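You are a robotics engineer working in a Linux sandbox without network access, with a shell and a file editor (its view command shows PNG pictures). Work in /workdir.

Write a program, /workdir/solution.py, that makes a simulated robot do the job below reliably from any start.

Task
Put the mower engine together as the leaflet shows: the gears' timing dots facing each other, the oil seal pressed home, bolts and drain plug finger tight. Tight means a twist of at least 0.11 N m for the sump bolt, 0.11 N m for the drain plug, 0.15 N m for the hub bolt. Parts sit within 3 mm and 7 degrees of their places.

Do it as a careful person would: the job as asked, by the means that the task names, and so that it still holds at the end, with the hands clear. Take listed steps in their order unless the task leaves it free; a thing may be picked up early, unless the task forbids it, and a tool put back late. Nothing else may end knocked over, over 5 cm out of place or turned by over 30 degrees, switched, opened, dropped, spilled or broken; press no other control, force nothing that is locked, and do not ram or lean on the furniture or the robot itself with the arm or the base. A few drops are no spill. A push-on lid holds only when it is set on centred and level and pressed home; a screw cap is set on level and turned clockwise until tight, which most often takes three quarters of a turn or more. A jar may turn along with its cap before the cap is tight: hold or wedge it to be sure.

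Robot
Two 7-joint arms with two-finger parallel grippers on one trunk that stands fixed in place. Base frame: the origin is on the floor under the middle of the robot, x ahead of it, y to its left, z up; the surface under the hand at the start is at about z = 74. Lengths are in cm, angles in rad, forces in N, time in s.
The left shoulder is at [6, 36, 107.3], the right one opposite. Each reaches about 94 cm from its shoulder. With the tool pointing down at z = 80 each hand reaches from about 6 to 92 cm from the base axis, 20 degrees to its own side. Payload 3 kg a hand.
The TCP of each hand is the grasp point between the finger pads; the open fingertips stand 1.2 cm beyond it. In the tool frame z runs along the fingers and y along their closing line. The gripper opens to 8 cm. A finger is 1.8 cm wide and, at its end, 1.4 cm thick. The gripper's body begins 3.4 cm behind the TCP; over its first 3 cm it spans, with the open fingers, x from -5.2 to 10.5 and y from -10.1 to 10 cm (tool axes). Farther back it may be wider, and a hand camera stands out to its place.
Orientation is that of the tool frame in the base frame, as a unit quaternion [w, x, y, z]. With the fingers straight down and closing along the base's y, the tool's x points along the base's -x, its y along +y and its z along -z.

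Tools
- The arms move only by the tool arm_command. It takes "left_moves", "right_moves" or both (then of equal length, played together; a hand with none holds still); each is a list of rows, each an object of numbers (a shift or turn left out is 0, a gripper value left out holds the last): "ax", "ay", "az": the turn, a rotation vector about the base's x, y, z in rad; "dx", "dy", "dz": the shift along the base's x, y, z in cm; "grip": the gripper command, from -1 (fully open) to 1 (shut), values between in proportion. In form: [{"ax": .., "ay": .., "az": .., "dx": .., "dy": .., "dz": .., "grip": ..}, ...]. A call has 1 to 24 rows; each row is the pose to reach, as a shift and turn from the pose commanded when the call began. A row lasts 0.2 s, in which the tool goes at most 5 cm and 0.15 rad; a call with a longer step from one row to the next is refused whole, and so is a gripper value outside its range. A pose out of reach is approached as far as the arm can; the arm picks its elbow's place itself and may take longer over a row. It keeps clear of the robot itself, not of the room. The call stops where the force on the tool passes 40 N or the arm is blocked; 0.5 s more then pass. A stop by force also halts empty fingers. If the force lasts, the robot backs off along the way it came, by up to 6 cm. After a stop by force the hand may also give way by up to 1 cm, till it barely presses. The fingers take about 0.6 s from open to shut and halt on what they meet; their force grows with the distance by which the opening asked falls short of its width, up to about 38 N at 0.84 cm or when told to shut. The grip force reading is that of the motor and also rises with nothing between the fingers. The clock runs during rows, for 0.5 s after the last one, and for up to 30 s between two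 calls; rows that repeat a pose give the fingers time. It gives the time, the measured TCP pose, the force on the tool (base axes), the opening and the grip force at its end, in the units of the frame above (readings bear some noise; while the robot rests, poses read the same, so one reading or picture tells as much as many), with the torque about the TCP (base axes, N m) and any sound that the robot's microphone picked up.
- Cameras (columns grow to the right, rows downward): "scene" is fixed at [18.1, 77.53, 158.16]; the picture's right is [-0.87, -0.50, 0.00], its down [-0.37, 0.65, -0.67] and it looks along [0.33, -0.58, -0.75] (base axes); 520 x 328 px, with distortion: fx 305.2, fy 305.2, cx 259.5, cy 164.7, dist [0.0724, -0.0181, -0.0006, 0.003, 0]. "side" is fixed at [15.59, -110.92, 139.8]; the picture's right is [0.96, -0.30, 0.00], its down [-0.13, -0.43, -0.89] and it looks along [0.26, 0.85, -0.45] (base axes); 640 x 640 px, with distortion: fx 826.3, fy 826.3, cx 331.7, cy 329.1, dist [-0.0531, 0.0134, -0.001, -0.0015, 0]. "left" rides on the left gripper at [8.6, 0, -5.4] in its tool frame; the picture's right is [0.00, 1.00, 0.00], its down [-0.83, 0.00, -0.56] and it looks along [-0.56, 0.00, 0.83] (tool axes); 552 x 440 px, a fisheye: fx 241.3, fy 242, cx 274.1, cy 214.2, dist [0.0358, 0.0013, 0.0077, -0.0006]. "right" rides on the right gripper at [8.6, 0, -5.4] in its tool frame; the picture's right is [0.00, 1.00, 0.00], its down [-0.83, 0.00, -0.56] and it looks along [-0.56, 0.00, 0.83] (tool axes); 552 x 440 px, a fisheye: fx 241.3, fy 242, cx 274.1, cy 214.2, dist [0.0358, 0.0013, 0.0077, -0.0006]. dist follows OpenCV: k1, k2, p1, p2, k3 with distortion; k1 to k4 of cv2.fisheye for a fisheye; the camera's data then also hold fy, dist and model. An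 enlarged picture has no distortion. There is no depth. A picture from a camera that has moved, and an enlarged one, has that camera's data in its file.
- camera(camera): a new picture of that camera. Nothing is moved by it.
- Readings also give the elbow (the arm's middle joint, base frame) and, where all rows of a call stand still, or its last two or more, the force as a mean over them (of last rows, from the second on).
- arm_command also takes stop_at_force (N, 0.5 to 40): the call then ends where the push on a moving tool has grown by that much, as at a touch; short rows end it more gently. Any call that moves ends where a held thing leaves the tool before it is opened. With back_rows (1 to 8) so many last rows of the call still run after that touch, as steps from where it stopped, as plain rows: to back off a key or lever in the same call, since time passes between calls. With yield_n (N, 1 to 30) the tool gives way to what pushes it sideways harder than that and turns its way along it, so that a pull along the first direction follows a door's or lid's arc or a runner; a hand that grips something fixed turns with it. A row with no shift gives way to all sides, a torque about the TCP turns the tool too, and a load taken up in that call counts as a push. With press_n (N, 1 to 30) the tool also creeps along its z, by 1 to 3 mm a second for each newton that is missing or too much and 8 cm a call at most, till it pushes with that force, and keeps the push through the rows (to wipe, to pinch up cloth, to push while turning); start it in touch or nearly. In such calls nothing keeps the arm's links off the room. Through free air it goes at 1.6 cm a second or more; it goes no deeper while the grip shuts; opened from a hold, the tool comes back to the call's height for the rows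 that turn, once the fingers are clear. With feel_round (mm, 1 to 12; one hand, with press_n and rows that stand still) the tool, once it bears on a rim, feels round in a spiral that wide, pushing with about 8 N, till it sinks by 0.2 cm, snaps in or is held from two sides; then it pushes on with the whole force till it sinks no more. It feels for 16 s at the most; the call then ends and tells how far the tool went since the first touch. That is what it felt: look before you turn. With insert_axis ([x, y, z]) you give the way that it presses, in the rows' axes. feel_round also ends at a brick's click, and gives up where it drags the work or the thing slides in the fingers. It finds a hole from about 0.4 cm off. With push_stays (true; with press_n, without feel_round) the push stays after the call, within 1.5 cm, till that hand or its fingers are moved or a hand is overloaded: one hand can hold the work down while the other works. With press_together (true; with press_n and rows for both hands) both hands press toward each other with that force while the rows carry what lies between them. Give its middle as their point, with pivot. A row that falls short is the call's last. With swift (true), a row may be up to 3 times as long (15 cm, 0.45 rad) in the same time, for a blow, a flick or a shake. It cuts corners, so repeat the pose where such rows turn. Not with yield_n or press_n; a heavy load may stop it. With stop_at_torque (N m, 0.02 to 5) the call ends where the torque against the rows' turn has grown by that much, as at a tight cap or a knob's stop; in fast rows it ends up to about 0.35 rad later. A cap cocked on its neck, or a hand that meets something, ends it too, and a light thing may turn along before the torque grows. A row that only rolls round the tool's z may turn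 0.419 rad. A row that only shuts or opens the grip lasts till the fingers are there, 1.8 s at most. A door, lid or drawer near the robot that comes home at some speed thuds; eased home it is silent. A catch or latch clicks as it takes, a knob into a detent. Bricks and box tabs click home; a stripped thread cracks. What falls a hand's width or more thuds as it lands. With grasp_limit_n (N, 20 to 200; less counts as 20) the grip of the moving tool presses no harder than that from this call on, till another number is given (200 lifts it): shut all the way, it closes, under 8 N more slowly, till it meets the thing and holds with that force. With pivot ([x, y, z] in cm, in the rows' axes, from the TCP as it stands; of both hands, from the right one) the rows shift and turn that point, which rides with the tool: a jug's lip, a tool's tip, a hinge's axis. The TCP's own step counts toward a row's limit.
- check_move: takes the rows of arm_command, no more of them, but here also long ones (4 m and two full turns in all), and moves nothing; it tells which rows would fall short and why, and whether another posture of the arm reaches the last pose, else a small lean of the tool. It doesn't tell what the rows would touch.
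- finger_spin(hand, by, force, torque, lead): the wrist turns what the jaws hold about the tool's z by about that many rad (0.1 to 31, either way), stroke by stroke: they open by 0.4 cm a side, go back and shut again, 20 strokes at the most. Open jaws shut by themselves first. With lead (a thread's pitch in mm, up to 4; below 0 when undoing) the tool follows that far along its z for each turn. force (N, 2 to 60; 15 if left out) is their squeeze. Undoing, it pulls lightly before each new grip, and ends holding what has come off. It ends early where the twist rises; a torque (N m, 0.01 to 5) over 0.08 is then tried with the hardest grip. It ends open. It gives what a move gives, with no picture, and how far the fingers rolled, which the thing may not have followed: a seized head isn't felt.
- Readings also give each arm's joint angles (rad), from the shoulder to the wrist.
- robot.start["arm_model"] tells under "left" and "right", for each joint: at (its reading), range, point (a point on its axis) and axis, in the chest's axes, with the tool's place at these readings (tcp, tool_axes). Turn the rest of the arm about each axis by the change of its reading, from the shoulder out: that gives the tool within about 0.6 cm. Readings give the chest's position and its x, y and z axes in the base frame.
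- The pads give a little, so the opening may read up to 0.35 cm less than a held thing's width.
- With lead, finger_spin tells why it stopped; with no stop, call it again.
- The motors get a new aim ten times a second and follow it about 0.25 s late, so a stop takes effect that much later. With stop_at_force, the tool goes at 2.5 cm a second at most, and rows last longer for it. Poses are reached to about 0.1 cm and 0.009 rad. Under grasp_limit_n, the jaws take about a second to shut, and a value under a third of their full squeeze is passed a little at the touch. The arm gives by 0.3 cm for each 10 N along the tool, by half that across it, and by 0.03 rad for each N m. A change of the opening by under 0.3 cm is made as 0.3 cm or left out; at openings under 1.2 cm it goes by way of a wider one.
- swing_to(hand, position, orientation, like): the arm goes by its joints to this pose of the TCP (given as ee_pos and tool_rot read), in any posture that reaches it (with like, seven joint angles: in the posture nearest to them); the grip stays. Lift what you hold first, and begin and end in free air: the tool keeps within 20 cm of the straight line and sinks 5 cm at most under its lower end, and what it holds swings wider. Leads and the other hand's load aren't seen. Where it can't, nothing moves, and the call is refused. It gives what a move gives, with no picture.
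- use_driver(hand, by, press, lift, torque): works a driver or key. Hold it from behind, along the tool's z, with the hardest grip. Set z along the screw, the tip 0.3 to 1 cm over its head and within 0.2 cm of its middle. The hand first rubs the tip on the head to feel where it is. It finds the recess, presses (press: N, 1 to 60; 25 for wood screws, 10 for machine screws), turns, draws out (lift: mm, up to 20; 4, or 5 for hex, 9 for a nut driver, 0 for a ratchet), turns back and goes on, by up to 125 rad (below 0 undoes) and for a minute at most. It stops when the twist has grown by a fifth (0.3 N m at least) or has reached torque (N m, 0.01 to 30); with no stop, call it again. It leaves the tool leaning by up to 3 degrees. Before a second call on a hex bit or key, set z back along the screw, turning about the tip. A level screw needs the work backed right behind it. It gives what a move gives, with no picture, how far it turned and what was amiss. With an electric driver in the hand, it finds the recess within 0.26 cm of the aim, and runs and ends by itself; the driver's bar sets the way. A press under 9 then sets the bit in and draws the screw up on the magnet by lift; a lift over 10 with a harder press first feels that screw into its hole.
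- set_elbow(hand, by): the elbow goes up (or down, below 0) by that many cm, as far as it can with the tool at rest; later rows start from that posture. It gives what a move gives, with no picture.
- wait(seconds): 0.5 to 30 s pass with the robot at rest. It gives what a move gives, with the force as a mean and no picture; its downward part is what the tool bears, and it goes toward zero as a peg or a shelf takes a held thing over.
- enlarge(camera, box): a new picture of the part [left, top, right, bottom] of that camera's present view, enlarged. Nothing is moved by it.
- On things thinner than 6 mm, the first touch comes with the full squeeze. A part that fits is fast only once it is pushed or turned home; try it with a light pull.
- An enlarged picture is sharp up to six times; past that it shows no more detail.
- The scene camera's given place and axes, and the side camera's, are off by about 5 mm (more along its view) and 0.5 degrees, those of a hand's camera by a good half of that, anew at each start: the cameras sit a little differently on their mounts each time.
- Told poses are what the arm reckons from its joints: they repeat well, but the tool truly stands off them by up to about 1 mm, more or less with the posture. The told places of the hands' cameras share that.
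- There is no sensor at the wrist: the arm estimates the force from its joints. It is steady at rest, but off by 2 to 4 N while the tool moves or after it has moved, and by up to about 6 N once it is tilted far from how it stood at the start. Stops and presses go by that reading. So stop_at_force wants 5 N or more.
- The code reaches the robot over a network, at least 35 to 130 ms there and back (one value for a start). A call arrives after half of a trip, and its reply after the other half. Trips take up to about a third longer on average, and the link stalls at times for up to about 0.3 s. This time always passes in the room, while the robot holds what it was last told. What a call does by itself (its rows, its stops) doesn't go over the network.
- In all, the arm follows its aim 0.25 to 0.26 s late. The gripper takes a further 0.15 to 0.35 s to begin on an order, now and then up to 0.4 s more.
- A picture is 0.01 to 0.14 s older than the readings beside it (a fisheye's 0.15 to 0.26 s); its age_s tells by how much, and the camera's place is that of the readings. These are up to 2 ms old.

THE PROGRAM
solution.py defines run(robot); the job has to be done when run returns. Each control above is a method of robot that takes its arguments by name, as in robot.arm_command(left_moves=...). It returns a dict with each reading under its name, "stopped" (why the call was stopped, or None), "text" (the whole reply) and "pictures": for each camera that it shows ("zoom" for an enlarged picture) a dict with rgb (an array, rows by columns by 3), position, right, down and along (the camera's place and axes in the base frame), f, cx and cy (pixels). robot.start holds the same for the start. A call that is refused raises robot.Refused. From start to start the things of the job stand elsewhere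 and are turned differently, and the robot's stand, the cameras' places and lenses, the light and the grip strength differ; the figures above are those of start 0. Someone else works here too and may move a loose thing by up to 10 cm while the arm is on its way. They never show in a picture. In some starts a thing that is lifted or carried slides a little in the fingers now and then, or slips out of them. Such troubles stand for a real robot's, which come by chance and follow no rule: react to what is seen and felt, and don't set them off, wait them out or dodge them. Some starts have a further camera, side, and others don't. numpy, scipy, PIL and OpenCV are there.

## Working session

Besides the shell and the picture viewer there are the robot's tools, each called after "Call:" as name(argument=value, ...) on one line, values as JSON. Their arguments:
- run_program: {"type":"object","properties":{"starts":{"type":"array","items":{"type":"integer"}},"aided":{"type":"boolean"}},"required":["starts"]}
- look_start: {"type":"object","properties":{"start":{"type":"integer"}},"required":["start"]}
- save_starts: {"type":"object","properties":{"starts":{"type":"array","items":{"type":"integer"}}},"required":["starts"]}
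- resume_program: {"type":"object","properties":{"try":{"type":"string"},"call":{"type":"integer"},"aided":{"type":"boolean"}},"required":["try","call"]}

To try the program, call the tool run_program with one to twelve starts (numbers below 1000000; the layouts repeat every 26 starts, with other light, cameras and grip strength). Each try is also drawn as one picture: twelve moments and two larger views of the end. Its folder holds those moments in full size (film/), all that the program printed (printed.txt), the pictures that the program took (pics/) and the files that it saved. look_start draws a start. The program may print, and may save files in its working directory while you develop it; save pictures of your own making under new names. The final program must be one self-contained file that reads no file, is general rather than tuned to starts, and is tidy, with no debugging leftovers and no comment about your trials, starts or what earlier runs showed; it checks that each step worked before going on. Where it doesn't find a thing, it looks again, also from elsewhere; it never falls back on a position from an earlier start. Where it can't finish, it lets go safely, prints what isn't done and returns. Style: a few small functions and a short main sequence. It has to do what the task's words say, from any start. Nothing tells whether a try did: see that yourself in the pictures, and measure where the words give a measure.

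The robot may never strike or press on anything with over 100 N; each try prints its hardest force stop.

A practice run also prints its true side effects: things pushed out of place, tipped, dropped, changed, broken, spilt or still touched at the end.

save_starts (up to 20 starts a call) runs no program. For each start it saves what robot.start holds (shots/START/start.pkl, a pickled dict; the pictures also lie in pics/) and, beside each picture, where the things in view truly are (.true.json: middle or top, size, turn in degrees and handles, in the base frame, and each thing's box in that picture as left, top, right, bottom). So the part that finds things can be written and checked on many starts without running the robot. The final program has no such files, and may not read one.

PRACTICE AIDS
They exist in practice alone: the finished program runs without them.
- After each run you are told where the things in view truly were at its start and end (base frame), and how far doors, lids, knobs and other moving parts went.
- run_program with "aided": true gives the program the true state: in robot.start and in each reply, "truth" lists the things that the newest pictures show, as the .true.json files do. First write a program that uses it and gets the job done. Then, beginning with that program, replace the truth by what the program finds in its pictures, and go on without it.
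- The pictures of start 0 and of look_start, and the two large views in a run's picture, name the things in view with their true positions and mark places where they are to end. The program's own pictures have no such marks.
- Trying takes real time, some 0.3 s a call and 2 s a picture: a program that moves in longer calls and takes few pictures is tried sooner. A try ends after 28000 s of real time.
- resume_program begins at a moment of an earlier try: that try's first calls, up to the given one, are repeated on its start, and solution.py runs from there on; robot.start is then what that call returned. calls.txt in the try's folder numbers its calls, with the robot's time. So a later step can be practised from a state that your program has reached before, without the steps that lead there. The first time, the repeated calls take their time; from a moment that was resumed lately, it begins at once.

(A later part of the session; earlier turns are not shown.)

```bash
cd /workdir && sed -n 88,225p src/e_planning.py
```

```text
def hand_skin(opening):
    """Points on the hand, each with the room that it needs."""
    pads = Model(fingers(opening)).skin(.35)
    return np.r_[np.c_[pads, np.where(pads[:, 2] > -1, .03, .12)], np.c_[BODY_SKIN, np.full(len(BODY_SKIN), .3)]]


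def sides(blocks, points, reach):
    """For each block near the points: the block, which points, and their level distance from it."""
    low, high = points.min(0) - reach, points.max(0) + reach
    for block in blocks:
        if block.high > low[2] and (abs(np.clip(block.middle, low[:2], high[:2]) - block.middle) < block.radius).all():
            near = np.flatnonzero(points[:, 2] < block.high + reach)
            near = near[(abs(points[near, :2] - block.middle) < block.radius + reach).all(1)]
            yield block, near, block.gap(points[near])


def crowding(blocks, points, room):
    """A cost for each set of points: it grows as they near the blocks, and is inf where one lacks its room."""
    count, size = points.shape[:2]
    points, cost = points.reshape(-1, 3), np.zeros(count)
    for block, near, side in sides(blocks, points, 2 + room.max()):
        above, gaps = points[near, 2] - block.high, np.full(count, 9.)
        np.minimum.at(gaps, near // size, np.hypot(np.maximum(side, 0), np.maximum(above, 0)) - room[near % size])
        cost += np.where(gaps < 0, np.inf, np.exp(-abs(gaps) / .4))
    return cost


def hand_crowding(blocks, tools, opening, costs=0.):
    """Adds the crowding of the open hand to the costs of poses; a few of its points weed out most poses first."""
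    skin, crowd = hand_skin(opening), np.where(np.isfinite(costs), np.zeros(len(tools)), np.inf)
    for points in (skin[::23], skin):
        free = np.isfinite(crowd)
        crowd[free] = crowding(blocks, spread(tools[free], points), points[:, 3]) if free.any() else 0
    return costs + crowd


def lift_needed(blocks, points, room):
    """How far each set of points has to rise for every point to have its room above the blocks."""
    count, size = points.shape[:2]
    points, lift = points.reshape(-1, 3), np.zeros(count)
    for block, near, side in sides(blocks, points, room.max()):
        need = room[near % size]
        np.maximum.at(lift, near // size, (side < need) * (block.high + need - points[near, 2]))
    return lift


def snagged(thing, tools, opening):
    """Which poses the open hand can't come straight down to without touching a thing."""
    points, hit = spread(inv(thing.frame) @ tools, hand_skin(opening)), np.zeros(len(tools), bool)
    for lift in (0, .5, 1, 1.7, 2.6, 4):
        above = points + lift * thing.frame[2, :3]
        near = np.nonzero(abs(above).max(-1) < max(thing.model.radius, thing.model.height))
        hit[near[0][thing.model.distance(above[near]) < 0]] = True
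    return hit


def spread(tools, points):
    return points[:, :3] @ tools[:, :3, :3].mT + tools[:, None, :3, 3]


def raised(frames, lifts):
    frames = frames.copy()
    frames[..., 2, 3] += lifts
    return frames


def spins(count):
    return np.array([flat(0, 0, 0, k * 2 * math.pi / count) for k in range(count)])


def upright_grasp(tips, tilt):
    """The tool over the z axis, leaning about its closing line, with its lowest corner at a height."""
    low, aside = 1.2 * math.cos(tilt) + .9 * abs(math.sin(tilt)), 1.2 * abs(math.sin(tilt)) - .9 * math.cos(tilt)
    return pose((math.copysign(max(aside, 0), tilt), 0, tips + low), turn(tilt * Y)) @ DOWN


def band_grips(model):
    """Frames on the band of a soft ring, away from any ears, with their y axis across it."""
    rim, out = next(model.prisms[0].outlines(min(.8, 4 / model.radius)))
    middles = rim - out * model.prisms[0].wall / 2
    free = np.all([np.ones(len(rim)), *(ear.beside(middles) > .9 for ear in model.prisms[1:])], 0)
    return np.array([flat(*at, heading(way) + side * math.pi / 2)
                     for at, way in zip(middles[free], out[free]) for side in (-1, 1)])


@functools.cache
def top_grasps(kind):
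    """Grasps of a part from its upper end."""
    fit, soft, own, families = FITS[kind], kind in SOFT, list(Thing(kind, np.eye(4)).blocks()), []
    sides = band_grips(MODELS[kind]) if soft else spins(12)[1::2] if kind in THREADED else spins(24)
    for short, tilt in itertools.product((0, .35)[:1 + (fit.tips < 0)], np.radians(TILTS[3 * soft:])):
        tools = sides @ upright_grasp(fit.tips + short, tilt)
        sag = .6 * abs(tools[:, :3, 1] @ np.cross(COVER_WEIGHT, Z)) * (kind == 'cover')
        costs = 2 * abs(tilt) + 4 * short + sag + hand_crowding(own, tools, fit.width + .9)
        families.append(Grasps(tools, costs, fit.width, fit.width + .9))
    return families


def lying_grasps(thing, floor):
    """Grasps of a bolt, by its shank or its head, that leave its tip free."""
    shank, flange = thing.model.prisms[1:3]
    local = inv(flat(*thing.place[:2], floor + .08, heading(thing.frame[:3, 2]))) @ thing.frame
    crest, face = carry(local, (0, 0, flange.low))[0] - flange.radius * local[2, 2], carry(local, (0, 0, flange.high))
    for lean in np.radians([50, 40, 30, 15, 0]):
        grasps = upright_grasp(0, lean) @ spins(2)
        corner = carry(grasps[0], (-.9, 0, 1.2))[0]
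        if shank.high > 4:
            x = crest - .2 - corner - (2 * flange.radius - .2) * math.tan(lean)
            yield Grasps(inv(local) @ flat(x, 0) @ grasps, 2 * abs(lean - .4), 2 * shank.radius, 2 * shank.radius + .9)
        if lean:
            x, z = face[0] + .1 + 1.8 * math.cos(lean) - corner, max(0, face[2] - 1.8 * math.sin(lean))
            width = FITS[thing.kind].width
            yield Grasps(inv(local) @ flat(x, 0, z) @ grasps, 1.5 + 2 * abs(lean - .6), width, width + .9)


def pinched(tools, points, margin):
    """Which of the points lie between the pads, grown by a margin, and their span along the closing line."""
    x, y, z = np.moveaxis(spread(inv(tools), points), -1, 0)
    between = (abs(x) < .9 + margin) & (z < 1.2 + margin)
    return between, np.where(between, y, 9).min(1), np.where(between, y, -9).max(1)


def rough_grasps(thing, floor, chance, square, count=1200):
    """Random grasps across and along a thing, however it rests; only square ones are sure to hold it as it is."""
    along, skew, lean, roll, offset, lift = chance.uniform(-1, 1, (6, count, 1))
    side, length, tilted = np.arange(count)[:, None] % 6, thing.model.height, math.sin(tilt_of(thing.frame)) > .1
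    yaw, free, thin = math.pi * (side + skew), tilted and not square, tilted and thing.middle[2] < floor + 1.2
    endwise, lean = (side < 2) & free, 1.15 * np.cbrt(lean) if square else .95 * lean
    skew, roll = free * np.where(endwise, .15, .8) * skew ** 3, free * np.where(endwise, .15, .45) * roll ** 3
    yaw = heading(thing.frame[:3, 2]) + skew + math.pi * (side + endwise / 2) if tilted else yaw
    tools = np.tile(np.eye(4), (count, 1, 1))
    tools[:, :3, :3] = axes = turn(yaw * Z) @ turn(roll * X) @ turn(lean * Y) @ DOWN[:3, :3]
    tools[:, :3, 3] = carry(thing.frame, (.5 + .55 * along) * length * Z)
    tools[:, :3, 3] += .9 * offset * axes[..., 0] - (.6 + .4 * square * lift) * axes[..., 2]
    lowest = floor + .08 + abs(axes[:, 2]) @ (.9, 2.4, 1.2)
    tools[:, 2, 3] = lowest + .5 * lift[:, 0] ** 4 if thin else np.maximum(lowest, tools[:, 2, 3])
    skin = carry(thing.frame, thing.model.skin(max(.25, thing.model.radius / 10)))
    (_, low, high), (_, firm_low, firm_high) = pinched(tools, skin, .12), pinched(tools, skin, -.12)
```

```bash
cd /workdir && cat src/i_steps.py src/z_main.py
```

```text
# ---------------------------------------------------------------------------------------- steps

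Thread = collections.namedtuple('Thread', 'home pitch tight')
THREADS = {'sump bolt': Thread(6.99, .125, .11), 'drain plug': Thread(10.385, .15, .11), 'hub bolt': Thread(16.5, .15, .15)}
ATTEMPTS = 7


def approach(scene, thing, plan):
    """Bring the open hand just above its grasp, looking on the way; returns whether the plan still holds."""
    hand, before, views, scene.trail = plan.hand, Thing(thing.kind, thing.frame), [], thing.middle
    fly(scene, hand, thing.frame @ plan.grasp, plan.fetch_joints)
    hand.grip(8)
    if not scene.just_seen:
        check_bench(scene, hand.look(ring(thing.place, 18)))
    for height, span in ((11, 1.2), (3.5, .3)):
        tool = thing.frame @ plan.grasp
        lower(scene, hand, raised(tool, max(height, headroom(scene, hand, tool, .4))))
        views.append(hand.look(thing.corners(span + .4)))
        if shows(scene, thing, views[-1]) is None:
            continue
        if locate(scene, thing, views, span) < .4 or (shows(scene, thing, views[-1]) or 0) < .3:
            raise Trouble(f'the {thing.kind} is not where it was')
        if thing.kind in DOTS:
            read_dot(scene, thing, views)
        crowd = hand_crowding(scene.blocks(thing), (thing.frame @ plan.grasp)[None], plan.opening)[0]
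        if norm(rotation_between(before.frame, thing.frame)) > .3 or norm(thing.middle - before.middle) > 1.5:
            return False
        if crowd == np.inf and norm(thing.corners(0) - before.corners(0), axis=1).max() > .15:
            return False
    return True


def reach_down(scene, thing, plan):
    scene.just_seen = False
    plan.hand.grip(plan.opening)
    if plan.hand.creep(thing.frame @ plan.grasp, stride=.5) > .25:
        raise Trouble(f'the fingers did not get down to the {thing.kind}')


def pick(scene, thing, plan):
    """Grip a thing from just above."""
    hand = plan.hand
    reach_down(scene, thing, plan)
    hand.grip(0, grasp_limit_n=20 if thing.kind in SOFT else 200)
    if hand.opening < .15 or plan.width and not plan.width - .45 < hand.opening < plan.width + .35:
        hand.grip(plan.opening)
        raise Trouble(f'the fingers missed the {thing.kind}')
    scene.things.remove(thing)
    hand.load, hand.grasp, hand.origin = thing, inv(thing.frame) @ hand.tool, (thing.frame, hand.reading('joint angles'))


def let_go(scene, hand, frame, opening):
    """Open the fingers and lift them clear of the thing, which should come to rest at frame."""
    hand.load.frame, scene.trail = frame, frame[:3, 3]
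    scene.things.append(hand.load)
    hand.load = None
    hand.grip(opening)
    hand.move(raised(hand.tool, 2.5), stride=.5)


def set_down(scene, hand, frame, joints):
    ferry(scene, hand, raised(frame @ hand.grasp, 2), joints)
    with contextlib.suppress(Trouble):
        lower(scene, hand, raised(frame @ hand.grasp, 2), last=3)
        if tilt_of(frame) < .1:
            regard(scene, hand)
    with contextlib.suppress(Trouble):
        hand.creep(raised(frame @ hand.grasp, .08), stride=.3)
    let_go(scene, hand, frame, hand.opening + 1.5)


def shift(scene, thing, plan):
    """Take a thing up, set it down elsewhere and see how it has come to rest."""
    turning = abs(tilt_of(plan.seat) - tilt_of(thing.frame)) > .2
    pick(scene, thing, plan)
    set_down(scene, plan.hand, plan.seat, plan.seat_joints)
    plan.hand.move(raised(plan.hand.tool, 7), grip=8)
    views = [plan.hand.look(thing.corners(3))]
    locate(scene, thing, views, 2, math.pi if thing.lying else .3)
    if (locate(scene, thing, views, .4) < .5 or turning) and not examine(scene, thing):
        raise Trouble(f'the {thing.kind} is not where it was put')


def nudge(scene, thing, plan):
    """Push a thing along with a fingertip and see where it has got to."""
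    hand, way = plan.hand, (plan.seat - thing.frame)[:3, 3]
    reach_down(scene, thing, plan)
    hand.creep(shifted(hand.tool, way), stride=.4)
    hand.move(shifted(hand.tool, -.3 * unit(way)))
    thing.frame = shifted(thing.frame, 3 * unit(way))
    if not examine(scene, thing):
        raise Trouble(f'the {thing.kind} is not where it was pushed')


def ways_out(scene, things):
    """Plans that make one of the things easier to get at, the most direct first; some are None."""
    def hinders(other, thing):
        scene.things.remove(other)
        freed = scene.holds(thing)
        scene.things.append(other)
        return freed and not scene.holds(thing)

    for thing in things:
        for tilt in [None] if thing.upright or thing.lying else [*righting_tilts(thing), None]:
            yield thing, scene.plan_shift(thing, tilt), shift
    pairs = sorted(((other, thing) for thing in things for other in scene.loose() if other is not thing),
                   key=lambda pair: norm(pair[0].middle - pair[1].middle) - pair[0].model.radius)
    for other, thing in pairs[:4]:
        if norm(other.middle - thing.middle) - other.model.radius < 11 and hinders(other, thing):
            yield other, scene.plan_shift(other), shift
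    for thing in things:
        yield thing, scene.plan_nudge(thing), nudge


def make_way(scene, things):
    for thing, plan, action in ways_out(scene, things):
        if plan:
            return approach(scene, thing, plan) and action(scene, thing, plan)
    raise Trouble(f'no hand gets at the {things[0].kind}')


def fetch(scene, kind):
    """Take the handiest part of a kind; returns the plan for it."""
    for _ in range(10):
        things, seats = scene.loose(kind), scene.seats(kind)
        if not things:
            raise Trouble(f'the {kind} is not in sight')
        options = [(plan, thing) for thing in things for seat in seats if (plan := scene.plan(thing, seat))]
        if options:
            plan, thing = min(options, key=lambda option: option[0].cost)
            if approach(scene, thing, plan):
                pick(scene, thing, plan)
                return plan
        else:
            make_way(scene, things)
    raise Trouble(f'the {kind} does not keep still')


def insert(scene, plan):
    """Carry the held thing over its seat, line it up and lower it in."""
    hand, thing, fit = plan.hand, plan.hand.load, FITS[plan.hand.load.kind]
    depth = max(0, scene.level + fit.mouth - plan.seat[2, 3])
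    goal = plan.seat @ hand.grasp
    ferry(scene, hand, raised(goal, depth + .8), plan.seat_joints)
    for nudge in .12 * np.array([0 * X, 0 * X, X, -X, Y, -Y]):
        lower(scene, hand, raised(goal, depth + .8), last=2)
        regard(scene, hand)
        mouth = (*plan.seat[:2, 3], scene.level + min(fit.mouth, 11))
        seat = turned(plan.seat, rotation_between(plan.seat, thing.frame)[2] * (fit.spins in (6, 24)) * Z, plan.seat[:3, 3])
        goal = shifted(seat, sight_case(scene, hand, mouth)[0] + nudge) @ hand.grasp
        hand.move(raised(goal, depth + .4), stride=.5)
        left = hand.creep(goal, 10, .25)
        if thing.kind == 'dowel' and left > .15:
            hand.press(25)
            hand.press(2, 5)
            left = hand.tool[2, 3] - goal[2, 3]
        if left < max(.15, min(.5, depth - .5)) and norm((hand.tool - goal)[:2, 3]) < .25:
            return
    raise Trouble(f'the {thing.kind} does not go in')


def gauge(scene, hand, thing, most=1.5):
    """Look how high a thing sits on the engine, up to most above its frame; returns its frame and the share that fits."""
    offset, views = sight_case(scene, hand, thing.middle + thing.model.height / 4 * Z)
    views = [view.reddened() if thing.kind in SOFT else view for view in views[int(thing.model.radius < 3):]]
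    screens, expected = scene.screens(thing), shifted(thing.frame, offset)
    shifts = grid(*[(-.08, 0, .08)] * 2, np.arange(-.8 if thing.kind in THREADED else -.2, most, .1))
    frame = likeliest(thing.model, views, thing.rolls(expected), shifts, .1, screens, .01)
    frame, share = refine(thing.model, views, frame, (.05, .05, .2, 0, 0, .1 * (not thing.round)), .15, screens)
    return raised(pose(thing.place, frame[:3, :3]), frame[2, 3] - expected[2, 3]), share


def excess(scene, hand, thing, most=1.5, allowed=math.inf):
    """How far above its frame a thing sits, which is noted; bad news is checked from another side."""
    frame, share = gauge(scene, hand, thing, most)
    if share < .35 or frame[2, 3] - thing.place[2] > allowed:
        frame, share = max((frame, share - .1), gauge(scene, peek(scene, thing), thing, most), key=lambda fit: fit[1])
    if share < .35:
        raise Trouble(f'the {thing.kind} is not seen in its place')
    above, thing.frame = frame[2, 3] - thing.place[2], frame
    return above


def push(scene, thing, opening):
    """Press on a thing from above with the fingertips; a seal harder and harder, till it snaps in."""
    hand, tool, joints = scene.plan_upright(thing.place + (thing.model.height + 1.2) * Z, opening + .3)
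    fly(scene, hand, tool, joints)
    lower(scene, hand, raised(tool, 3.5), opening + 2)
    tool, snaps = shifted(tool, sight_case(scene, hand, thing.place)[0]), hand.snaps
    hand.grip(opening)
    hand.creep(raised(tool, -1.6), 10, .25)
    hand.press(15)
    for extra in (0, .25, .5)[:1 + 2 * (thing.kind == 'seal')]:
        if hand.snaps == snaps:
            hand.press(30)
            hand.send(np.outer([.25, .5, .75, 1, 1, 1], [0, 0, -extra, 0, 0, 0]))
    hand.press(2, 5)
    hand.move(raised(hand.tool, 5), stride=.7)
    hand.grip(6)
    return hand, hand.snaps > snaps


def inspect(scene, hand, thing, most):
    """See that a thing sits in the seat that its frame gives, and the right way round."""
    kind, seat = thing.kind, thing.frame
    allowed = .6 if kind == 'seal' or kind in THREADED else .25
    above = excess(scene, hand, thing, most, .8 if kind == 'dowel' else allowed)
    if kind == 'dowel' and above > .05:
        above += excess(scene, push(scene, thing, 0)[0], thing, allowed=allowed - above)
    if above > allowed:
        raise Trouble(f'the {kind} sits {above:.1f} cm too high')
    if kind in DOTS:
        over_dot = carry(seat, 3 * np.array(DOTS[kind].place))
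        seen = (read_dot(scene, thing, [hand.look(thing.corners(.5))])
                or read_dot(scene, thing, [vantage(scene, scene.hands, over_dot, thing.corners(1), (0, 15), 27)]))
        if not seen or abs(rotation_between(seat, thing.frame)[2]) > .09:
            raise Trouble(f'the dot on the {kind} does not face the other gear')
    thing.frame, thing.seated = thing.frame if kind in THREADED else seat, True


def install(scene, kind):
    """Put one part of a kind in its place, unless it is there already."""
    for thing, seat in itertools.product(scene.loose(kind), scene.seats(kind)):
        if thing.upright and norm((thing.place - seat[:3, 3]) * (2, 2, 1)) < .8:
            found, thing.frame = thing.frame, seat
            with contextlib.suppress(Trouble):
                return inspect(scene, peek(scene, thing), thing, 1.5)
            thing.frame = found
    plan = fetch(scene, kind)
    thing, seat = plan.hand.load, min(scene.seats(kind), key=lambda seat: norm((seat - plan.seat)[:3, 3]))
    insert(scene, plan)
    let_go(scene, plan.hand, seat, FITS[kind].width + FITS[kind].play)
    inspect(scene, plan.hand, thing, plan.seat[2, 3] - seat[2, 3] + 1.5)


def press_seal(scene, seal):
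    if not push(scene, seal, 2.65)[1]:
        raise Trouble('the seal does not snap in')


def tighten(scene, bolt):
    """Run a bolt in by its head, stroke by stroke, till it is down and withstands a firm twist."""
    fit, thread = FITS[bolt.kind], THREADS[bolt.kind]
    home, opening = scene.level + thread.home, fit.width + 1
    hand, tool, joints, sweep = scene.plan_turning(bolt.place + fit.tips * Z, opening + .1)
    fly(scene, hand, tool, joints)
    lower(scene, hand, raised(tool, 2.5), opening + .2)
    tool = shifted(tool, sight_case(scene, hand, bolt.place + 3 * Z)[0])
    hand.creep(tool, stride=.5)
    grasp, sink = inv(pose(bolt.place)) @ tool, thread.pitch * sweep / (2 * math.pi)
    for stroke in range(1, int((bolt.place[2] - home + .5) * 1.6 / sink)):
        guard = {'stop_at_torque': .2} if bolt.place[2] < home + .2 else {}
        angle = hand.stroke(pose(bolt.place) @ grasp, opening, sweep, **guard)
        firm = angle < sweep - .05 and any(hand.twist(opening, back) > thread.tight + .04 for back in (min(angle, .3), 0, 0))
        bolt.frame = raised(bolt.frame, max(home - bolt.place[2], -sink * angle / sweep))
        if firm or stroke % 8 == 0:
            hand.grip(opening + .2)
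            hand.move(raised(hand.tool, 2), stride=.7)
            frame, share = gauge(scene, hand, bolt, .8)
            bolt.frame = raised(frame, max(0, home - frame[2, 3])) if share > .35 else bolt.frame
            if firm and bolt.place[2] < home + .3:
                return
            hand.creep(raised(hand.tool, (pose(bolt.place) @ grasp)[2, 3] - hand.tool[2, 3]), stride=.5)
    raise Trouble(f'the {bolt.kind} does not get tight')


def withdraw(scene):
    """Put back whatever is held, and lift the hands clear."""
    for hand in scene.hands:
        if hand.load and hand.origin and hand.opening > .15:
            set_down(scene, hand, *hand.origin)
        elif hand.load:
            let_go(scene, hand, hand.tool @ inv(hand.grasp), hand.opening + 1)
        elif hand.reading('grasp_force') > 8:
            hand.grip(hand.opening + 1.2)
        rise(scene, hand)


def persist(step, scene, *arguments):
    """Do a step; after trouble, look over the bench afresh and try again."""
    for scene.setbacks in range(ATTEMPTS):
        try:
            if scene.setbacks:
                withdraw(scene)
            if scene.setbacks and scene.bare is not None:
                take_stock(scene)
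            return step(scene, *arguments)
        except Trouble as trouble:
            print(f'Trouble: {trouble}.')
            reason = trouble
    raise reason


# ----------------------------------------------------------------------------------------- main

def set_up(scene):
    """Find the engine, correct the cameras by it and find the parts."""
    scene.place_engine(find_case(scene))
    bench, views = calibrate(scene)
    scene.place_engine(bench)
    take_stock(scene, views)


def assemble(scene, kind):
    scene.task = kind
    while scene.seats(kind):
        persist(install, scene, kind)
    for seat in FITS[kind].seats if kind in THREADED or kind == 'seal' else ():
        thing = min((thing for thing in scene.things if thing.kind == kind),
                    key=lambda thing: norm(thing.place - carry(scene.bench, seat)))
        persist(tighten if kind in THREADED else press_seal, scene, thing)


def run(robot):
    readings = dict(robot.start)
    scene, to_do = Scene([Hand(robot, name, readings) for name in ('left', 'right')]), list(FITS)
    try:
        persist(set_up, scene)
        while to_do:
            assemble(scene, to_do[0])
            to_do.pop(0)
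        print('Done: the engine is together.')
    except Trouble as trouble:
        print(f'Not done: {", ".join(to_do)} ({trouble}).')
    with contextlib.suppress(Trouble):
        withdraw(scene)
```

```bash
cd /workdir && cat src/c_vision.py
```

```text
# --------------------------------------------------------------------------------------- vision

TOP_HUE = np.array([-.115, .098])


class View:
    """One picture with its camera; mount is the correction of the camera's told place."""

    def __init__(self, picture, mount, screens=()):
        self.lens, self.rgb, self.screens = picture, picture.get('rgb'), list(screens)
        u, _, v = np.linalg.svd(np.c_[picture['right'], picture['down'], picture['along']])
        self.told = pose(picture['position'], u @ v)
        self.set_mount(mount)

    def set_mount(self, mount):
        self.mount = np.array(mount, float)
        self.frame = self.told @ pose(mount[:3], turn(mount[3:]))
        self.eye = self.frame[:3, 3]

    def pixels(self, points):
        x, y, z = np.moveaxis((points - self.eye) @ self.frame[:3, :3], -1, 0)
        if self.lens.get('model') == 'fisheye':
            off = np.hypot(x, y) + 1e-9
            angle = np.arctan2(off, z)
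            gain = angle * np.polyval([*self.lens['dist'][::-1], 1], angle ** 2) / off
        else:
            gain = 1 / np.maximum(z, .1)
        return np.stack([self.lens['f'] * gain * x + self.lens['cx'],
                         self.lens.get('fy', self.lens['f']) * gain * y + self.lens['cy']], -1)

    def scale(self, point):
        """Pixels per cm at a point."""
        return self.lens['f'] / max(2., (point - self.eye) @ self.frame[:3, 2])

    def covers(self, pixels, border=3):
        middle = (np.array(self.rgb.shape[1::-1]) - 1) / 2
        return np.logical_and(*(abs(pixels[..., k] - middle[k]) < middle[k] - border for k in (0, 1)))

    def sees(self, points, screens=()):
        clear = self.covers(self.pixels(points))
        for model, frame in (*self.screens, *screens):
            back = inv(frame)
            clear[clear] = ~model.hides(carry(back, points[clear]), carry(back, self.eye))
        return clear

    def tones(self):
        return cv2.GaussianBlur(np.sqrt(self.rgb.astype('f4') + 4), (0, 0), 1.1)

    def hues(self):
        """Log ratios of red to green and of green to blue, balanced on the green bench top."""
        hues = -np.diff(np.log(self.tones), axis=-1)
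        green = (hues[..., 0] < -.05) & (hues[..., 1] > 0)
        return hues - (np.median(hues[green], 0) - TOP_HUE) if green.mean() > .1 else hues

    @property
    def green(self):
        return (self.hues[..., 0] < -.06) & (self.hues[..., 1] > -.02)

    def likeness(self, hue):
        """How well each pixel has a hue, from 0 to 1."""
        hue = np.array(hue)
        nearest = np.clip(self.hues @ hue / (hue @ hue), .6, 1.4)[..., None] * hue
        return np.exp(-(norm(self.hues - nearest, axis=-1) / (.065 + .15 * norm(hue))) ** 2)

    def outlined(self, screens, margin=.2):
        """Which pixels show the screens, or lie within a margin of them."""
        covered = np.zeros(self.rgb.shape[:2], 'u1')
        for model, frame in screens:
            for prism in model.prisms:
                rims = [carry(frame, np.r_[rim + prism.low * Z, rim + prism.high * Z] + margin * np.r_[out, out])
                        for rim, out in prism.outlines(1.)]
                rims = [rim[(rim - self.eye) @ self.frame[:3, 2] > 1] for rim in rims[:1 + (prism.high < 1)]]
                if min(map(len, rims)) > 2:
                    shapes = [cv2.convexHull(self.pixels(rim).round().astype('i4')) for rim in rims]
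                    cv2.fillPoly(covered, shapes, 1)
        return covered > 0

    def reddened(self):
        """The same view with only its redness as tones."""
        view = View(self.lens, self.mount, self.screens)
        view.tones = np.maximum(self.tones[..., :1] - self.tones[..., 1:2], -.3).repeat(3, -1)
        return view

    def sample(self, pixels):
        grid = pixels.astype('f4').reshape(len(pixels), -1, 2)
        return cv2.remap(self.tones, grid, None, cv2.INTER_LINEAR, borderMode=cv2.BORDER_REPLICATE).reshape(
            *pixels.shape[:-1], 3)

    def slopes(self):
        return [cv2.Sobel(self.tones, -1, *order, scale=1 / 8) for order in ((1, 0), (0, 1))]

    def grain(self):
        """The slope of the tones that noise alone gives."""
        return max(.02, float(np.percentile(norm(self.slopes[0][::3, ::3], axis=-1), 45)))

    def edge_maps(self):
        """How clearly each pixel lies on an edge, for eight directions of the edge's normal."""
        dx, dy = self.slopes
        xx, xy, yy = ((a * b).sum(-1) for a, b in ((dx, dx), (dx, dy), (dy, dy)))
        across = [np.sqrt(np.maximum(0, xx * math.cos(a) ** 2 + xy * math.sin(2 * a) + yy * math.sin(a) ** 2))
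                  for a in np.arange(8) * math.pi / 8]
        excess = np.stack([across[k] - 1.5 * across[k - 4] for k in range(8)], -1) - 1.5 * self.grain
        return (255 * np.tanh(np.maximum(excess, 0) / (.05 + 2 * self.grain))).astype('u1')

    def model_edges(self, model, frame, screens):
        """The visible edge points of a model and their normals in the picture."""
        edges = model.edges(carry(inv(frame), self.eye))
        edges = edges[self.sees(carry(frame, edges[:, :3]), screens)]
        points = carry(frame, edges[:, :3])
        along = self.pixels(carry(frame, edges[:, :3] + .01 * edges[:, 3:])) - self.pixels(points)
        return points, unit(along[:, ::-1] * [1, -1])

    def match(self, pixels, normals, reach):
        """For each pixel, how far along its normal the likeliest edge lies, and whether there is one."""
        steps = np.arange(-math.ceil(reach) - 2, math.ceil(reach) + 3.)
        profile = self.sample(pixels[:, None] + normals[:, None] * steps[:, None])
        slope, steps = norm(profile[:, 2:] - profile[:, :-2], axis=-1) / 2, steps[2:-2]
        before, here, after = slope[:, :-2], slope[:, 1:-1], slope[:, 2:]
        peak = (here >= before) & (here > after) & (here > .02 + 2.5 * self.grain)
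        best = np.argmax(peak * np.sqrt(here) * np.exp(-1.2 * (steps / reach) ** 2), 1)
        rows = np.arange(len(pixels)), best
        fraction = (before - after)[rows] / np.minimum(2 * (before - 2 * here + after)[rows], -1e-6)
        return steps[best] + np.clip(fraction, -.5, .5), peak[rows]


def search(model, views, frames, shifts, step, screens=()):
    """Edge scores of the model, for each of the frames under each of the shifts."""
    scores, counts = np.zeros((2, len(frames), len(shifts)))
    for view in views:
        width = 1 + 2 * int(.6 * step * view.scale(frames[0][:3, 3]))
        maps = cv2.dilate(view.edge_maps, cv2.getStructuringElement(cv2.MORPH_ELLIPSE, (width, width)))
        for k, frame in enumerate(frames):
            points, normals = view.model_edges(model, frame, screens)
            some = slice(None, None, 1 + len(points) // 160)
            pixels = view.pixels(points[some] + shifts[:, None])
            inside = view.covers(pixels)
            u, v = np.moveaxis((pixels + .5).astype(int) * inside[..., None], -1, 0)
            way = np.round(np.arctan2(normals[some, 1], normals[some, 0]) * 8 / math.pi).astype(int) % 8
            scores[k] += (maps[v, u, way] * inside).sum(1) / 255
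            counts[k] += inside.sum(1)
    return scores / np.maximum(counts, 1 + .6 * counts.max())


def likeliest(model, views, frames, shifts, step, screens=(), pull=.05):
    """The best of the searched poses; pull is what a cm of shift costs."""
    scores = search(model, views, frames, shifts, step, screens) - pull * norm(shifts, axis=1)
    k, j = np.unravel_index(scores.argmax(), scores.shape)
    return shifted(frames[k], shifts[j])


def refine(model, views, frame, slack, reach=.3, screens=(), axes=np.eye(3), centre=(0, 0, 0)):
    """Fit a model's pose to the pictures' edges; returns the pose and the share of edges that fit.

    slack is the spread of shift along the first three of the axes, and of turn (about centre) round
    the last three. Six more numbers set the cameras' mount free as well.
    """
    slack = np.r_[slack, np.zeros(12 - len(slack))]
    free, mount, middle = np.flatnonzero(slack), views[0].mount, carry(frame, centre)

    def state(x):
        for view in views if slack[6:].any() else ():
            view.set_mount(mount + x[6:])
        return shifted(turned(frame, axes[:, -3:] @ x[3:6], middle), axes[:, :3] @ x[:3])

    x, share = np.zeros(12), 0.
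    for spread in np.geomspace(reach, .05, 3 + int(reach / .1)).tolist() + [.05]:
        now, pairs, total = state(x), [], 0
        for view in views:
            points, normals = view.model_edges(model, now, screens)
            total += len(points)
            if len(points):
                width, pixels = max(2., spread * view.scale(middle)), view.pixels(points)
                offset, found = view.match(pixels, normals, width)
                goals = (pixels * normals).sum(1) + offset
                pairs.append((view, carry(inv(now), points[found]), normals[found], goals[found], .3 * width))

        def misses(x):
            now = state(x)
            return np.concatenate([((view.pixels(carry(now, points)) * normals).sum(1) - goals) / sigma
                                   for view, points, normals, goals, sigma in pairs])

        if sum(len(pair[1]) for pair in pairs) < 12:
            return frame, 0.
        miss, prior = misses(x), x[free] / slack[free]
        rates = np.array([(misses(x + 1e-3 * slack * (np.arange(12) == k)) - miss) / 1e-3 for k in free]).T
        step = np.zeros(len(free))
        for _ in range(6):
            weighted = rates.T * .3 / (1 + (miss + rates @ step) ** 2) ** 1.5
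            step = -np.linalg.solve(weighted @ rates + np.eye(len(free)), weighted @ miss + prior)
        x[free] += step * slack[free]
        share = np.exp(-(miss + rates @ step) ** 2 / 8).sum() / total
    return state(x), share
```

```bash
cd /workdir && cat src/h_recognise.py
```

```text
# ---------------------------------------------------------------------------------- recognition

GREY = (.01, .03)
HUES = {'strainer': (.165, .35), 'washer': (.16, .33), 'sump bolt': (.11, .44), 'spool': (.28, .42),
        'seal': (.265, .12), 'hub': (.61, 0), 'governor gear': (-.245, -.24), 'camshaft': (.064, .167),
        'gasket': (.4, .05)}
HOLDERS = {'washer': [(-13.5, -21.3, 1.4)], 'gasket': [(9.7, -29, 1.2)], 'drain plug': [(-5.97, -37.3, 3.53)],
           'camshaft': [(9, 31.2, .4)]}
ROLLERS = (*THREADED, 'dowel', 'strainer', 'spool')
REVERSIBLE = ('strainer', 'washer', 'dowel', 'seal', 'pulley')
CASE_PIECES = Model([prism for prism in CASE.prisms if prism is not PLATE]), Model([PLATE])
LEAFLET = Model([box(k, 26.4 - k, -21, 21, 0, min(26.6, 2 * k + 2), seen='') for k in range(13)])


def chart(scene, step):
    """A grid of spots over the bench top."""
    xs, ys = np.arange(-24, 52, step), np.arange(-54, 74, step)
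    return carry(scene.bench, grid(xs, ys, [0])).reshape(len(xs), len(ys), 3)


def gather(views, images, points):
    """The pictures' values at the points, one layer for each view; nan where a view doesn't tell."""
    values = np.full((len(views), *points.shape[:-1]), np.nan, 'f4')
    for layer, view, image in zip(values, views, images):
        pixels = view.pixels(points)
        inside = view.covers(pixels)
        u, v = (pixels[inside] + .5).astype(int).T
        layer[inside] = image[v, u]
    return values


def average(values, axis=0, least=1):
    return np.nansum(values, axis) / np.maximum(np.isfinite(values).sum(axis), least)


def widened(mask, cells):
    size = 2 * math.ceil(cells) + 1
    return cv2.dilate(mask.astype('u1'), cv2.getStructuringElement(cv2.MORPH_ELLIPSE, (size, size))) > 0


def flesh(model, frame):
    """Some points of a resting model that show its own colour from above."""
    if tilt_of(frame) > .6 and model.radius < 1.2:
        return carry(frame, grid((-.15, .15), (-.15, .15), np.linspace(.3, model.height - .3, 8)))
    points = np.concatenate([rim - out * min(prism.wall or prism.radius, .7) / 2 + prism.high * Z
                             for prism in model.prisms for rim, out in [next(Prism.outlines(prism, .5))]])
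    points = points[~model.hides(points + .2 * Z, 500 * Z)] - .05 * Z
    return carry(frame, points[::1 + len(points) // 50])


def resting_poses(kind):
    """The ways that a part may rest, with its middle above the origin."""
    model = MODELS[kind]
    ways = [(np.eye(4), 60 if model.radius > 5 else 1)] * (kind not in THREADED)
    ways += [(model.tipped(model.rests[1]), 30)] if kind in ROLLERS else []
    for frame, count in ways:
        yield spins(count) @ shifted(frame, -carry(frame, model.height / 2 * Z) * [1, 1, 0])


def halo(thing, views, tints):
    """How much the surroundings of a thing have its colour."""
    screens = [(thing.model, thing.frame)]
    return average(np.concatenate([tint[view.outlined(screens, .8) & ~view.outlined(screens, .35)]
                                   for view, tint in zip(views, tints)]))


def tint_of(kind, view, screens, margin=0):
    """How well the pixels have a part's colour; nan on and round the hand and the known things of like colour."""
    tint = view.likeness(HUES.get(kind, GREY))
    tint = np.maximum(tint, view.likeness(GREY)) if kind == 'camshaft' else tint
    covered, unknown = view.outlined(view.screens, .3), np.zeros(tint.shape, bool)
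    pieces = [(piece, frame) for model, frame in screens for piece in (CASE_PIECES if model is CASE else [model])]
    for model, frame in sorted(pieces, key=lambda piece: -piece[1][2, 3] - piece[0].height):
        shown = view.outlined([(model, frame)], .1) & ~covered
        if model is LEAFLET or tint[shown].sum() > .25 * shown.sum():
            unknown |= view.outlined([(model, frame)], margin) if margin else shown
        covered |= shown
    return np.where(unknown | view.outlined(view.screens, .3), np.nan, tint)


def colour_misfit(view, tint, point, reach, chance):
    """A function that tells how far sets of points are from just covering the tinted pixels near a point."""
    scale, tinted = view.scale(point), cv2.blur(np.nan_to_num(tint).astype('f4'), (3, 3)) > .45
    away = cv2.distanceTransform((~tinted).astype('u1'), cv2.DIST_L2, 3) / scale
    away = np.log1p(np.minimum(away, np.where(np.isnan(tint), .25, 6)) / .1)
    blob = np.argwhere(tinted)[:, ::-1]
    blob = blob[norm(blob - view.pixels(point), axis=1) < reach * scale]
    blob = chance.choice(blob, 40).astype('f4') if len(blob) else np.zeros((1, 2), 'f4')

    def misfit(points):
        pixels = view.pixels(points).astype('f4')
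        left_out = np.sqrt(abs(((pixels ** 2).sum(-1)[..., None] - 2 * pixels @ blob.T).min(1) + (blob ** 2).sum(1)))
        return (np.nan_to_num(gather([view], [away], points)[0], nan=1.25).mean(1)
                + np.log1p(np.maximum(np.minimum(left_out / scale / reach, 1) - .04, 0) / .04).mean(1))

    return misfit


def fill_colour(thing, views, tints, chance, count=240):
    """Clearly different frames in which a thing covers just the tinted pixels, and the measure of misfit."""
    model, big = thing.model, thing.model.radius > 5
    centre, skin = model.height / 2 * Z, model.skin(model.radius / 12)
    skin = chance.choice(skin[model.distance(skin) > -.02], 100)
    reach = norm(skin - centre, axis=1).max() + 1.5
    misfits = [colour_misfit(view, tint, thing.middle, reach, chance) for view, tint in zip(views, tints)]

    def misfit(frames):
        return np.mean([each(spread(frames, skin)) for each in misfits], 0)

    frames, costs = np.tile(pose(thing.middle), (count, 1, 1)), np.full(count, np.inf)
    frames[:, :3, :3] = turn(chance.normal(0, .25 if big else 9, (count, 3)) * (1, 1, 0)) @ spins(count)[:, :3, :3]
    for step in np.geomspace(.5, .02, 80):
        tried, (shifts, turns) = frames.copy(), chance.normal(0, step, (2, count, 3)) * (chance.random((2, count, 1)) < .6)
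        tried[:, :3, 3] += (1.5 + model.radius / 2) * shifts
        tried[:, :3, :3] = turn(turns) @ tried[:, :3, :3]
        new = misfit(tried @ pose(-centre)) + 9 * big * (tried[:, 2, 2] < .5)
        frames[new < costs], costs = tried[new < costs], np.minimum(new, costs)
    chosen = []
    for frame in frames[costs.argsort()[:150]] @ pose(-centre):
        if len(chosen) < 4 and all(abs(frame[:3, 2] @ other[:3, 2]) < .93 or big and frame[:3, 0] @ other[:3, 0] < .95
                                   for other in chosen):
            chosen.append(frame)
    return chosen, misfit


def guesses(scene, thing, views, frames):
    """The frames, also end for end, and the best fit of each way that the thing can rest near the first one."""
    model, centre = thing.model, thing.model.height / 2 * Z
    if model.radius > 5:
        return frames
    first, rested, shifts = Thing(thing.kind, frames[0]), [], grid(*[np.linspace(-1.2, 1.2, 17)] * 2, [0])
    for tilt in model.rests:
        rest = shifted(model.tipped(tilt), -carry(model.tipped(tilt), centre) * (1, 1, 0))
        turns = flat(*first.middle[:2], scene.floor(first.foot)) @ spins(36 if 0 < tilt < math.pi else 1) @ rest
        rested.append(likeliest(model, views, turns, shifts, .15, scene.screens(thing), .02))
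    return [*rested, *frames, *(frame @ pose(2 * centre, turn(math.pi * X)) for frame in frames)]


def clearance(scene, thing):
    """How far points on a thing are from all other things; below 0 where they would lie inside."""
    points = carry(thing.frame, thing.model.skin(.5))
    return np.min([model.distance(carry(inv(frame), points)) for model, frame in scene.screens(thing)], 0)


def buried(scene, thing):
    return np.mean(clearance(scene, thing) < -.25) > .1


def plausibility(scene, thing):
    """A bonus for a pose of rest on a floor, and a cost for one that sinks in or that nothing props up."""
    height = thing.foot[2] - scene.floor(thing.foot)
    if abs(height) < .1 and abs(np.array(thing.model.rests) - tilt_of(thing.frame)).min() < .01:
        return .06
    return -.15 * (clearance(scene, thing).min() > .4) - (height < -.5 and thing.model.radius < 5)


def identify(scene, thing, views):
    """Fit a thing to close pictures in whatever pose suits them best; returns how convincing that is."""
    model, screens, centre = thing.model, scene.screens(thing), thing.model.height / 2 * Z
    tints, fits = [tint_of(thing.kind, view, screens) for view in views], []
    frames, misfit = fill_colour(thing, views, tints, scene.chance)
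    sharp = [view.reddened() for view in views] if thing.kind == 'gasket' else views
    teeth = max(getattr(prism, 'count', 6 * (len(prism.circles) == 6)) for prism in model.prisms)
    for frame in [thing.frame, *guesses(scene, thing, sharp, frames)]:
        for span, reach in ((.6, .3), (.1, .15)):
            phases = frame @ spins(4 * teeth)[:4] if teeth else [frame]
            frame = likeliest(model, sharp, phases, grid(*[np.linspace(-span, span, 5)] * 3), max(.1, span / 2), screens)
            thing.frame = frame = refine(model, sharp, frame, (.2, .2, .2, .1, .1, .1), reach, screens, centre=centre)[0]
        thing.frame, share = fit_tumbled(thing, sharp, frame, scene.floor(thing.foot), .12, screens)
        fits.append((share - .2 * misfit(thing.frame[None])[0] + plausibility(scene, thing), share, thing.frame))
    _, share, thing.frame = max(fits, key=lambda fit: fit[0])
    if thing.kind in REVERSIBLE and thing.frame[2, 2] < 0:
        thing.frame = thing.frame @ pose(2 * centre, turn(math.pi * X))
    thing.frame = laid(thing.frame) if thing.round or thing.lying else thing.frame
    tints = [view.likeness(HUES.get(thing.kind, GREY)) for view in views]
    tint = average(gather(views, tints, flesh(model, thing.frame)), None)
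    scene.rating = share, tint, halo(thing, views, [tint_of(thing.kind, view, screens, .3) for view in views]), misfit(thing.frame[None])[0]
    return share * (.1 + tint) ** .25 * (1 - scene.rating[2])


def examine(scene, thing):
    """Look closely from two sides how a thing rests; returns whether it is there at all."""
    points = thing.middle + (max(thing.model.radius, thing.model.height / 2) + 3) * np.r_[np.eye(3), -np.eye(3)]
    views = [peek(scene, thing).look(points)]
    views.append(peek(scene, thing, views[0].eye).look(points))
    there = identify(scene, thing, views) > .47 and not buried(scene, thing)
    if there and thing.kind in DOTS:
        read_dot(scene, thing, views)
    return there


class Survey:
    """Pictures of the bench, and what in them is not yet explained."""

    def __init__(self, scene, views):
        self.scene, self.views = scene, views
        self.hidden = [view.outlined(view.screens, .5) for view in views]
        self.spots = chart(scene, .5)
        self.bare = (gather(views, self.masked([view.green for view in views]), self.spots) > 0).any(0)
        self.top = Prism(self.spots[~widened(~self.bare, 2)] * (1, 1, 0), 0, 0)
        self.explain([(CASE_PIECES[0] if model is CASE else model, frame) for model, frame in scene.screens()])

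    def masked(self, images):
        return [np.where(hidden, np.nan, image) for hidden, image in zip(self.hidden, images)]

    def explain(self, screens, margin=.2):
        self.hidden = [hidden | view.outlined(screens, margin) for view, hidden in zip(self.views, self.hidden)]

    def add(self, thing):
        self.scene.things.append(thing)
        self.explain([(thing.model, thing.frame)], .2 if thing.kind in MODELS else 1)

    def near(self, point):
        return [view for view in self.views if view.covers(view.pixels(point), 10)]

    def find_leaflet(self):
        """The leaflet stands where a straight edge of its width bounds the bare top."""
        bare = cv2.GaussianBlur(self.bare.astype('f4'), (0, 0), 1)
        outside = np.r_[grid((-1.5, -.5), np.linspace(-21, 21, 15)), grid((.5, 2, 4), (-23, -21.7, 21.7, 23))]
        inside = np.r_[grid((.5, 1.5), np.linspace(-19, 19, 15)), grid((.5, 2, 4), (-20.3, -19, 19, 20.3))]
        places, options = grid(np.arange(12, 44, .5), np.arange(-24, 24, .5)), []
        for yaw in np.radians(np.arange(-30, 31, 1.5)):
            cells = ((places[:, None] + np.r_[outside, inside] @ turn(yaw * Z)[:2, :2].T + (24.25, 54.25)) * 2).astype(int)
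            values = bare[tuple(np.moveaxis(np.clip(cells, 0, np.array(bare.shape) - 1), -1, 0))]
            scores = values[:, :len(outside)].mean(1) - values[:, len(outside):].mean(1)
            options.append((scores.max(), flat(*places[scores.argmax()], 0, yaw)))
        score, frame = max(options, key=lambda option: option[0])
        if score > .35:
            self.add(Thing('leaflet', self.scene.bench @ frame, LEAFLET))

    def sightings(self, kind, images):
        """Poses in which the pictures' colours and edges suggest a part."""
        model = MODELS[kind]
        step = np.clip(model.radius / 8, .3, .7)
        spots = chart(self.scene, step)
        spots[..., 2] = self.scene.floor(spots)
        for frames in resting_poses(kind):
            probe = min(flesh(model, frames[0]), key=lambda point: norm(point[:2]))
            tinted = average(gather(self.views, images, spots + probe[2] * Z)) > .4
            shifts = spots[widened(tinted, norm(probe[:2]) / step)]
            shifts = shifts[self.top.beside(shifts) < 1]
            scores = np.array([average(gather(self.views, images, flesh(model, frame) + shifts[:, None]), (0, 2), 16)
                               for frame in frames])
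            some = scores.max(0, initial=0) > .3
            shifts, scores = shifts[some], scores[:, some]
            edges = np.full((len(self.views), *scores.shape), np.nan)
            for layer, view in zip(edges, self.views):
                seen = view.covers(view.pixels(shifts + probe), 10)
                if seen.any():
                    centre = shifts[seen].mean(0)
                    layer[:, seen] = search(model, [view], pose(centre) @ frames, shifts[seen] - centre, step)
            scores += average(edges)
            for _ in range(3 if model.radius > 3 else 10):
                if scores.max(initial=0) > .6:
                    k, j = np.unravel_index(scores.argmax(), scores.shape)
                    yield shifted(frames[k], shifts[j])
                    scores[:, norm(shifts - shifts[j], axis=1) < max(1.2, model.height / 3)] = 0

    def confirm(self, thing, tint):
        """Take a close look at a doubtful sighting."""
        scene = self.scene
        views = [peek(scene, thing).look(thing.corners(2.5))]
        locate(scene, thing, views, 1., .2 if thing.upright else math.pi)
        share, tints = locate(scene, thing, views, .3), [views[0].likeness(HUES.get(thing.kind, GREY))]
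        tint = max(tint, average(gather(views, tints, flesh(thing.model, thing.frame)), None))
        self.rating = share, tint, halo(thing, views, [tint_of(thing.kind, views[0], scene.screens(), .3)])
        return share * tint ** .25 * (1 - self.rating[2]) > .52 and not buried(scene, thing)

    def leads(self, kind):
        """Points where a lost part may be: patches of its colour, of about its size and near its trail."""
        scene, model, spots = self.scene, MODELS[kind], self.spots
        tints, size = [tint_of(kind, view, scene.screens(), .5) for view in self.views], max(model.radius, model.height / 2)
        heights = scene.floor(spots + 15 * Z) - scene.level + np.linspace(.2, min(1.5 * size, 5), 5)[:, None, None]
        points = spots + heights[..., None] * Z
        tinted = (average(gather(self.views, tints, points), least=2) > .45) & (self.top.beside(spots) < 0)
        patches = cv2.connectedComponents(widened(tinted.any(0), size / 2).astype('u1'))[1]
        area, found = 5 * min(size, 4) * model.radius, [(1, np.r_[scene.trail[:2], scene.floor(scene.trail) + size / 2])]
        for patch in range(1, patches.max() + 1):
            cells = tinted & (patches == patch)
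            found.append((abs(math.log(cells.any(0).sum() / area)) / 2, points[cells].mean(0)))
        return [point for _, point in sorted(found, key=lambda lead: lead[0] + norm((lead[1] - scene.trail)[:2]) / 20 + scene.whim() / 3)]

    def hunt(self, kind):
        """Follow the leads to a lost part, till it is found."""
        for point in self.leads(kind)[:5]:
            thing = Thing(kind, pose(point - MODELS[kind].height / 2 * Z))
            if len(self.scene.loose(kind)) < len(self.scene.seats(kind)) and examine(self.scene, thing):
                self.add(thing)

    def find(self, kind, former):
        """Add the missing parts of a kind to the scene; they may be in a holder or where they were before."""
        scene, options = self.scene, []
        tints = [view.likeness(HUES.get(kind, GREY)) for view in self.views]
        fresh = self.masked(tints)
        known = former + [scene.bench @ flat(*at) for at in HOLDERS.get(kind, [])]
        known += scene.seats(kind) if kind == scene.task else []
        for k, frame in enumerate([*known, *self.sightings(kind, fresh)]):
            thing, new = Thing(kind, frame), k >= len(known)
            if views := self.near(thing.middle):
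                share = locate(scene, thing, views, .6, .55 if kind == 'drain plug' else .2, False)
                tint = average(gather(self.views, fresh if new else tints, flesh(thing.model, thing.frame)), None, 16)
                score = share * tint ** .5 * (1 - (new and halo(thing, self.views, fresh)))
                stereo = sum((shows(scene, thing, view) or 0) > .7 for view in views) > 1
                sure = score * (1 - halo(thing, self.views, tints)) > .6 and stereo if new else score > .5
                options.append((score, thing, new, sure, tint))
        self.log = sorted(options, key=lambda option: -option[0])
        doubted = []
        for score, thing, new, sure, tint in self.log:
            others = [other.middle for other in scene.loose(kind) + doubted if other.upright == thing.upright]
            wanted = len(scene.loose(kind)) < len(scene.seats(kind)) and len(doubted) < 5 and score > .2
            if wanted and not (new and buried(scene, thing)) and all(norm(thing.middle - at) > 1.1 for at in others):
                if examine(scene, thing) if new and kind == scene.task else sure or self.confirm(thing, tint):
                    self.add(thing)
                else:
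                    doubted.append(thing)

    def find_rest(self):
        """Whatever else stands on the bench becomes an obstacle, as high as the pictures allow."""
        scene, odd = self.scene, self.masked([~view.green for view in self.views])
        solid = np.array([average(gather(self.views, odd, self.spots + z * Z)) > .9 for z in np.arange(.3, 6, .5)])
        heights = .5 + .5 * np.cumprod(solid, 0).sum(0)
        taken = solid[0] & ~self.bare & (self.top.beside(self.spots) < 0) & (scene.floor(self.spots) == scene.level)
        taken = widened(~widened(~taken, 1), 1)
        tiles = cv2.connectedComponents(taken.astype('u1'))[1] + 1000 * (self.spots[..., :2] // 5 @ (1, 100))
        for tile in np.unique(tiles[taken]):
            cells = taken & (tiles == tile)
            outline = np.pad(hull(self.spots[cells] * (1, 1, 0), 4), ((0, 0), (0, 1)), constant_values=.4)
            scene.things.append(Thing('obstacle', pose(scene.level * Z), Model([Prism(outline, 0, heights[cells].max(), seen='')])))
        scene.bare = self.spots[::4, ::4][(self.bare & (self.top.beside(self.spots) < -6))[::4, ::4]]


def take_stock(scene, views=()):
    """Look over the whole bench, and note anew where all loose things are."""
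    views, former = [*views, *overview(scene)], scene.loose()
    scene.things = [thing for thing in scene.things if thing.seated or thing.kind in FIXTURES]
    survey = Survey(scene, views)
    survey.find_leaflet()
    for kind in sorted(FITS, key=lambda kind: (kind == scene.task, kind in ('hub bolt', 'dowel'), -MODELS[kind].radius)):
        if scene.seats(kind):
            survey.find(kind, [thing.frame for thing in former if thing.kind == kind])
    if scene.task and len(scene.loose(scene.task)) < len(scene.seats(scene.task)):
        survey.hunt(scene.task)
    for gear in scene.loose(*DOTS):
        read_dot(scene, gear, survey.near(gear.middle))
    survey.find_rest()
    scene.just_seen = True


def check_bench(scene, view):
    """Raise Trouble if the picture shows bare bench top where a loose part should be."""
    for thing in scene.loose():
        points = flesh(thing.model, thing.frame)
        if view.sees(points, scene.screens(thing)).mean() > .8 and average(gather([view], [view.green], points), None) > .85:
            raise Trouble(f'the {thing.kind} has been moved')
```

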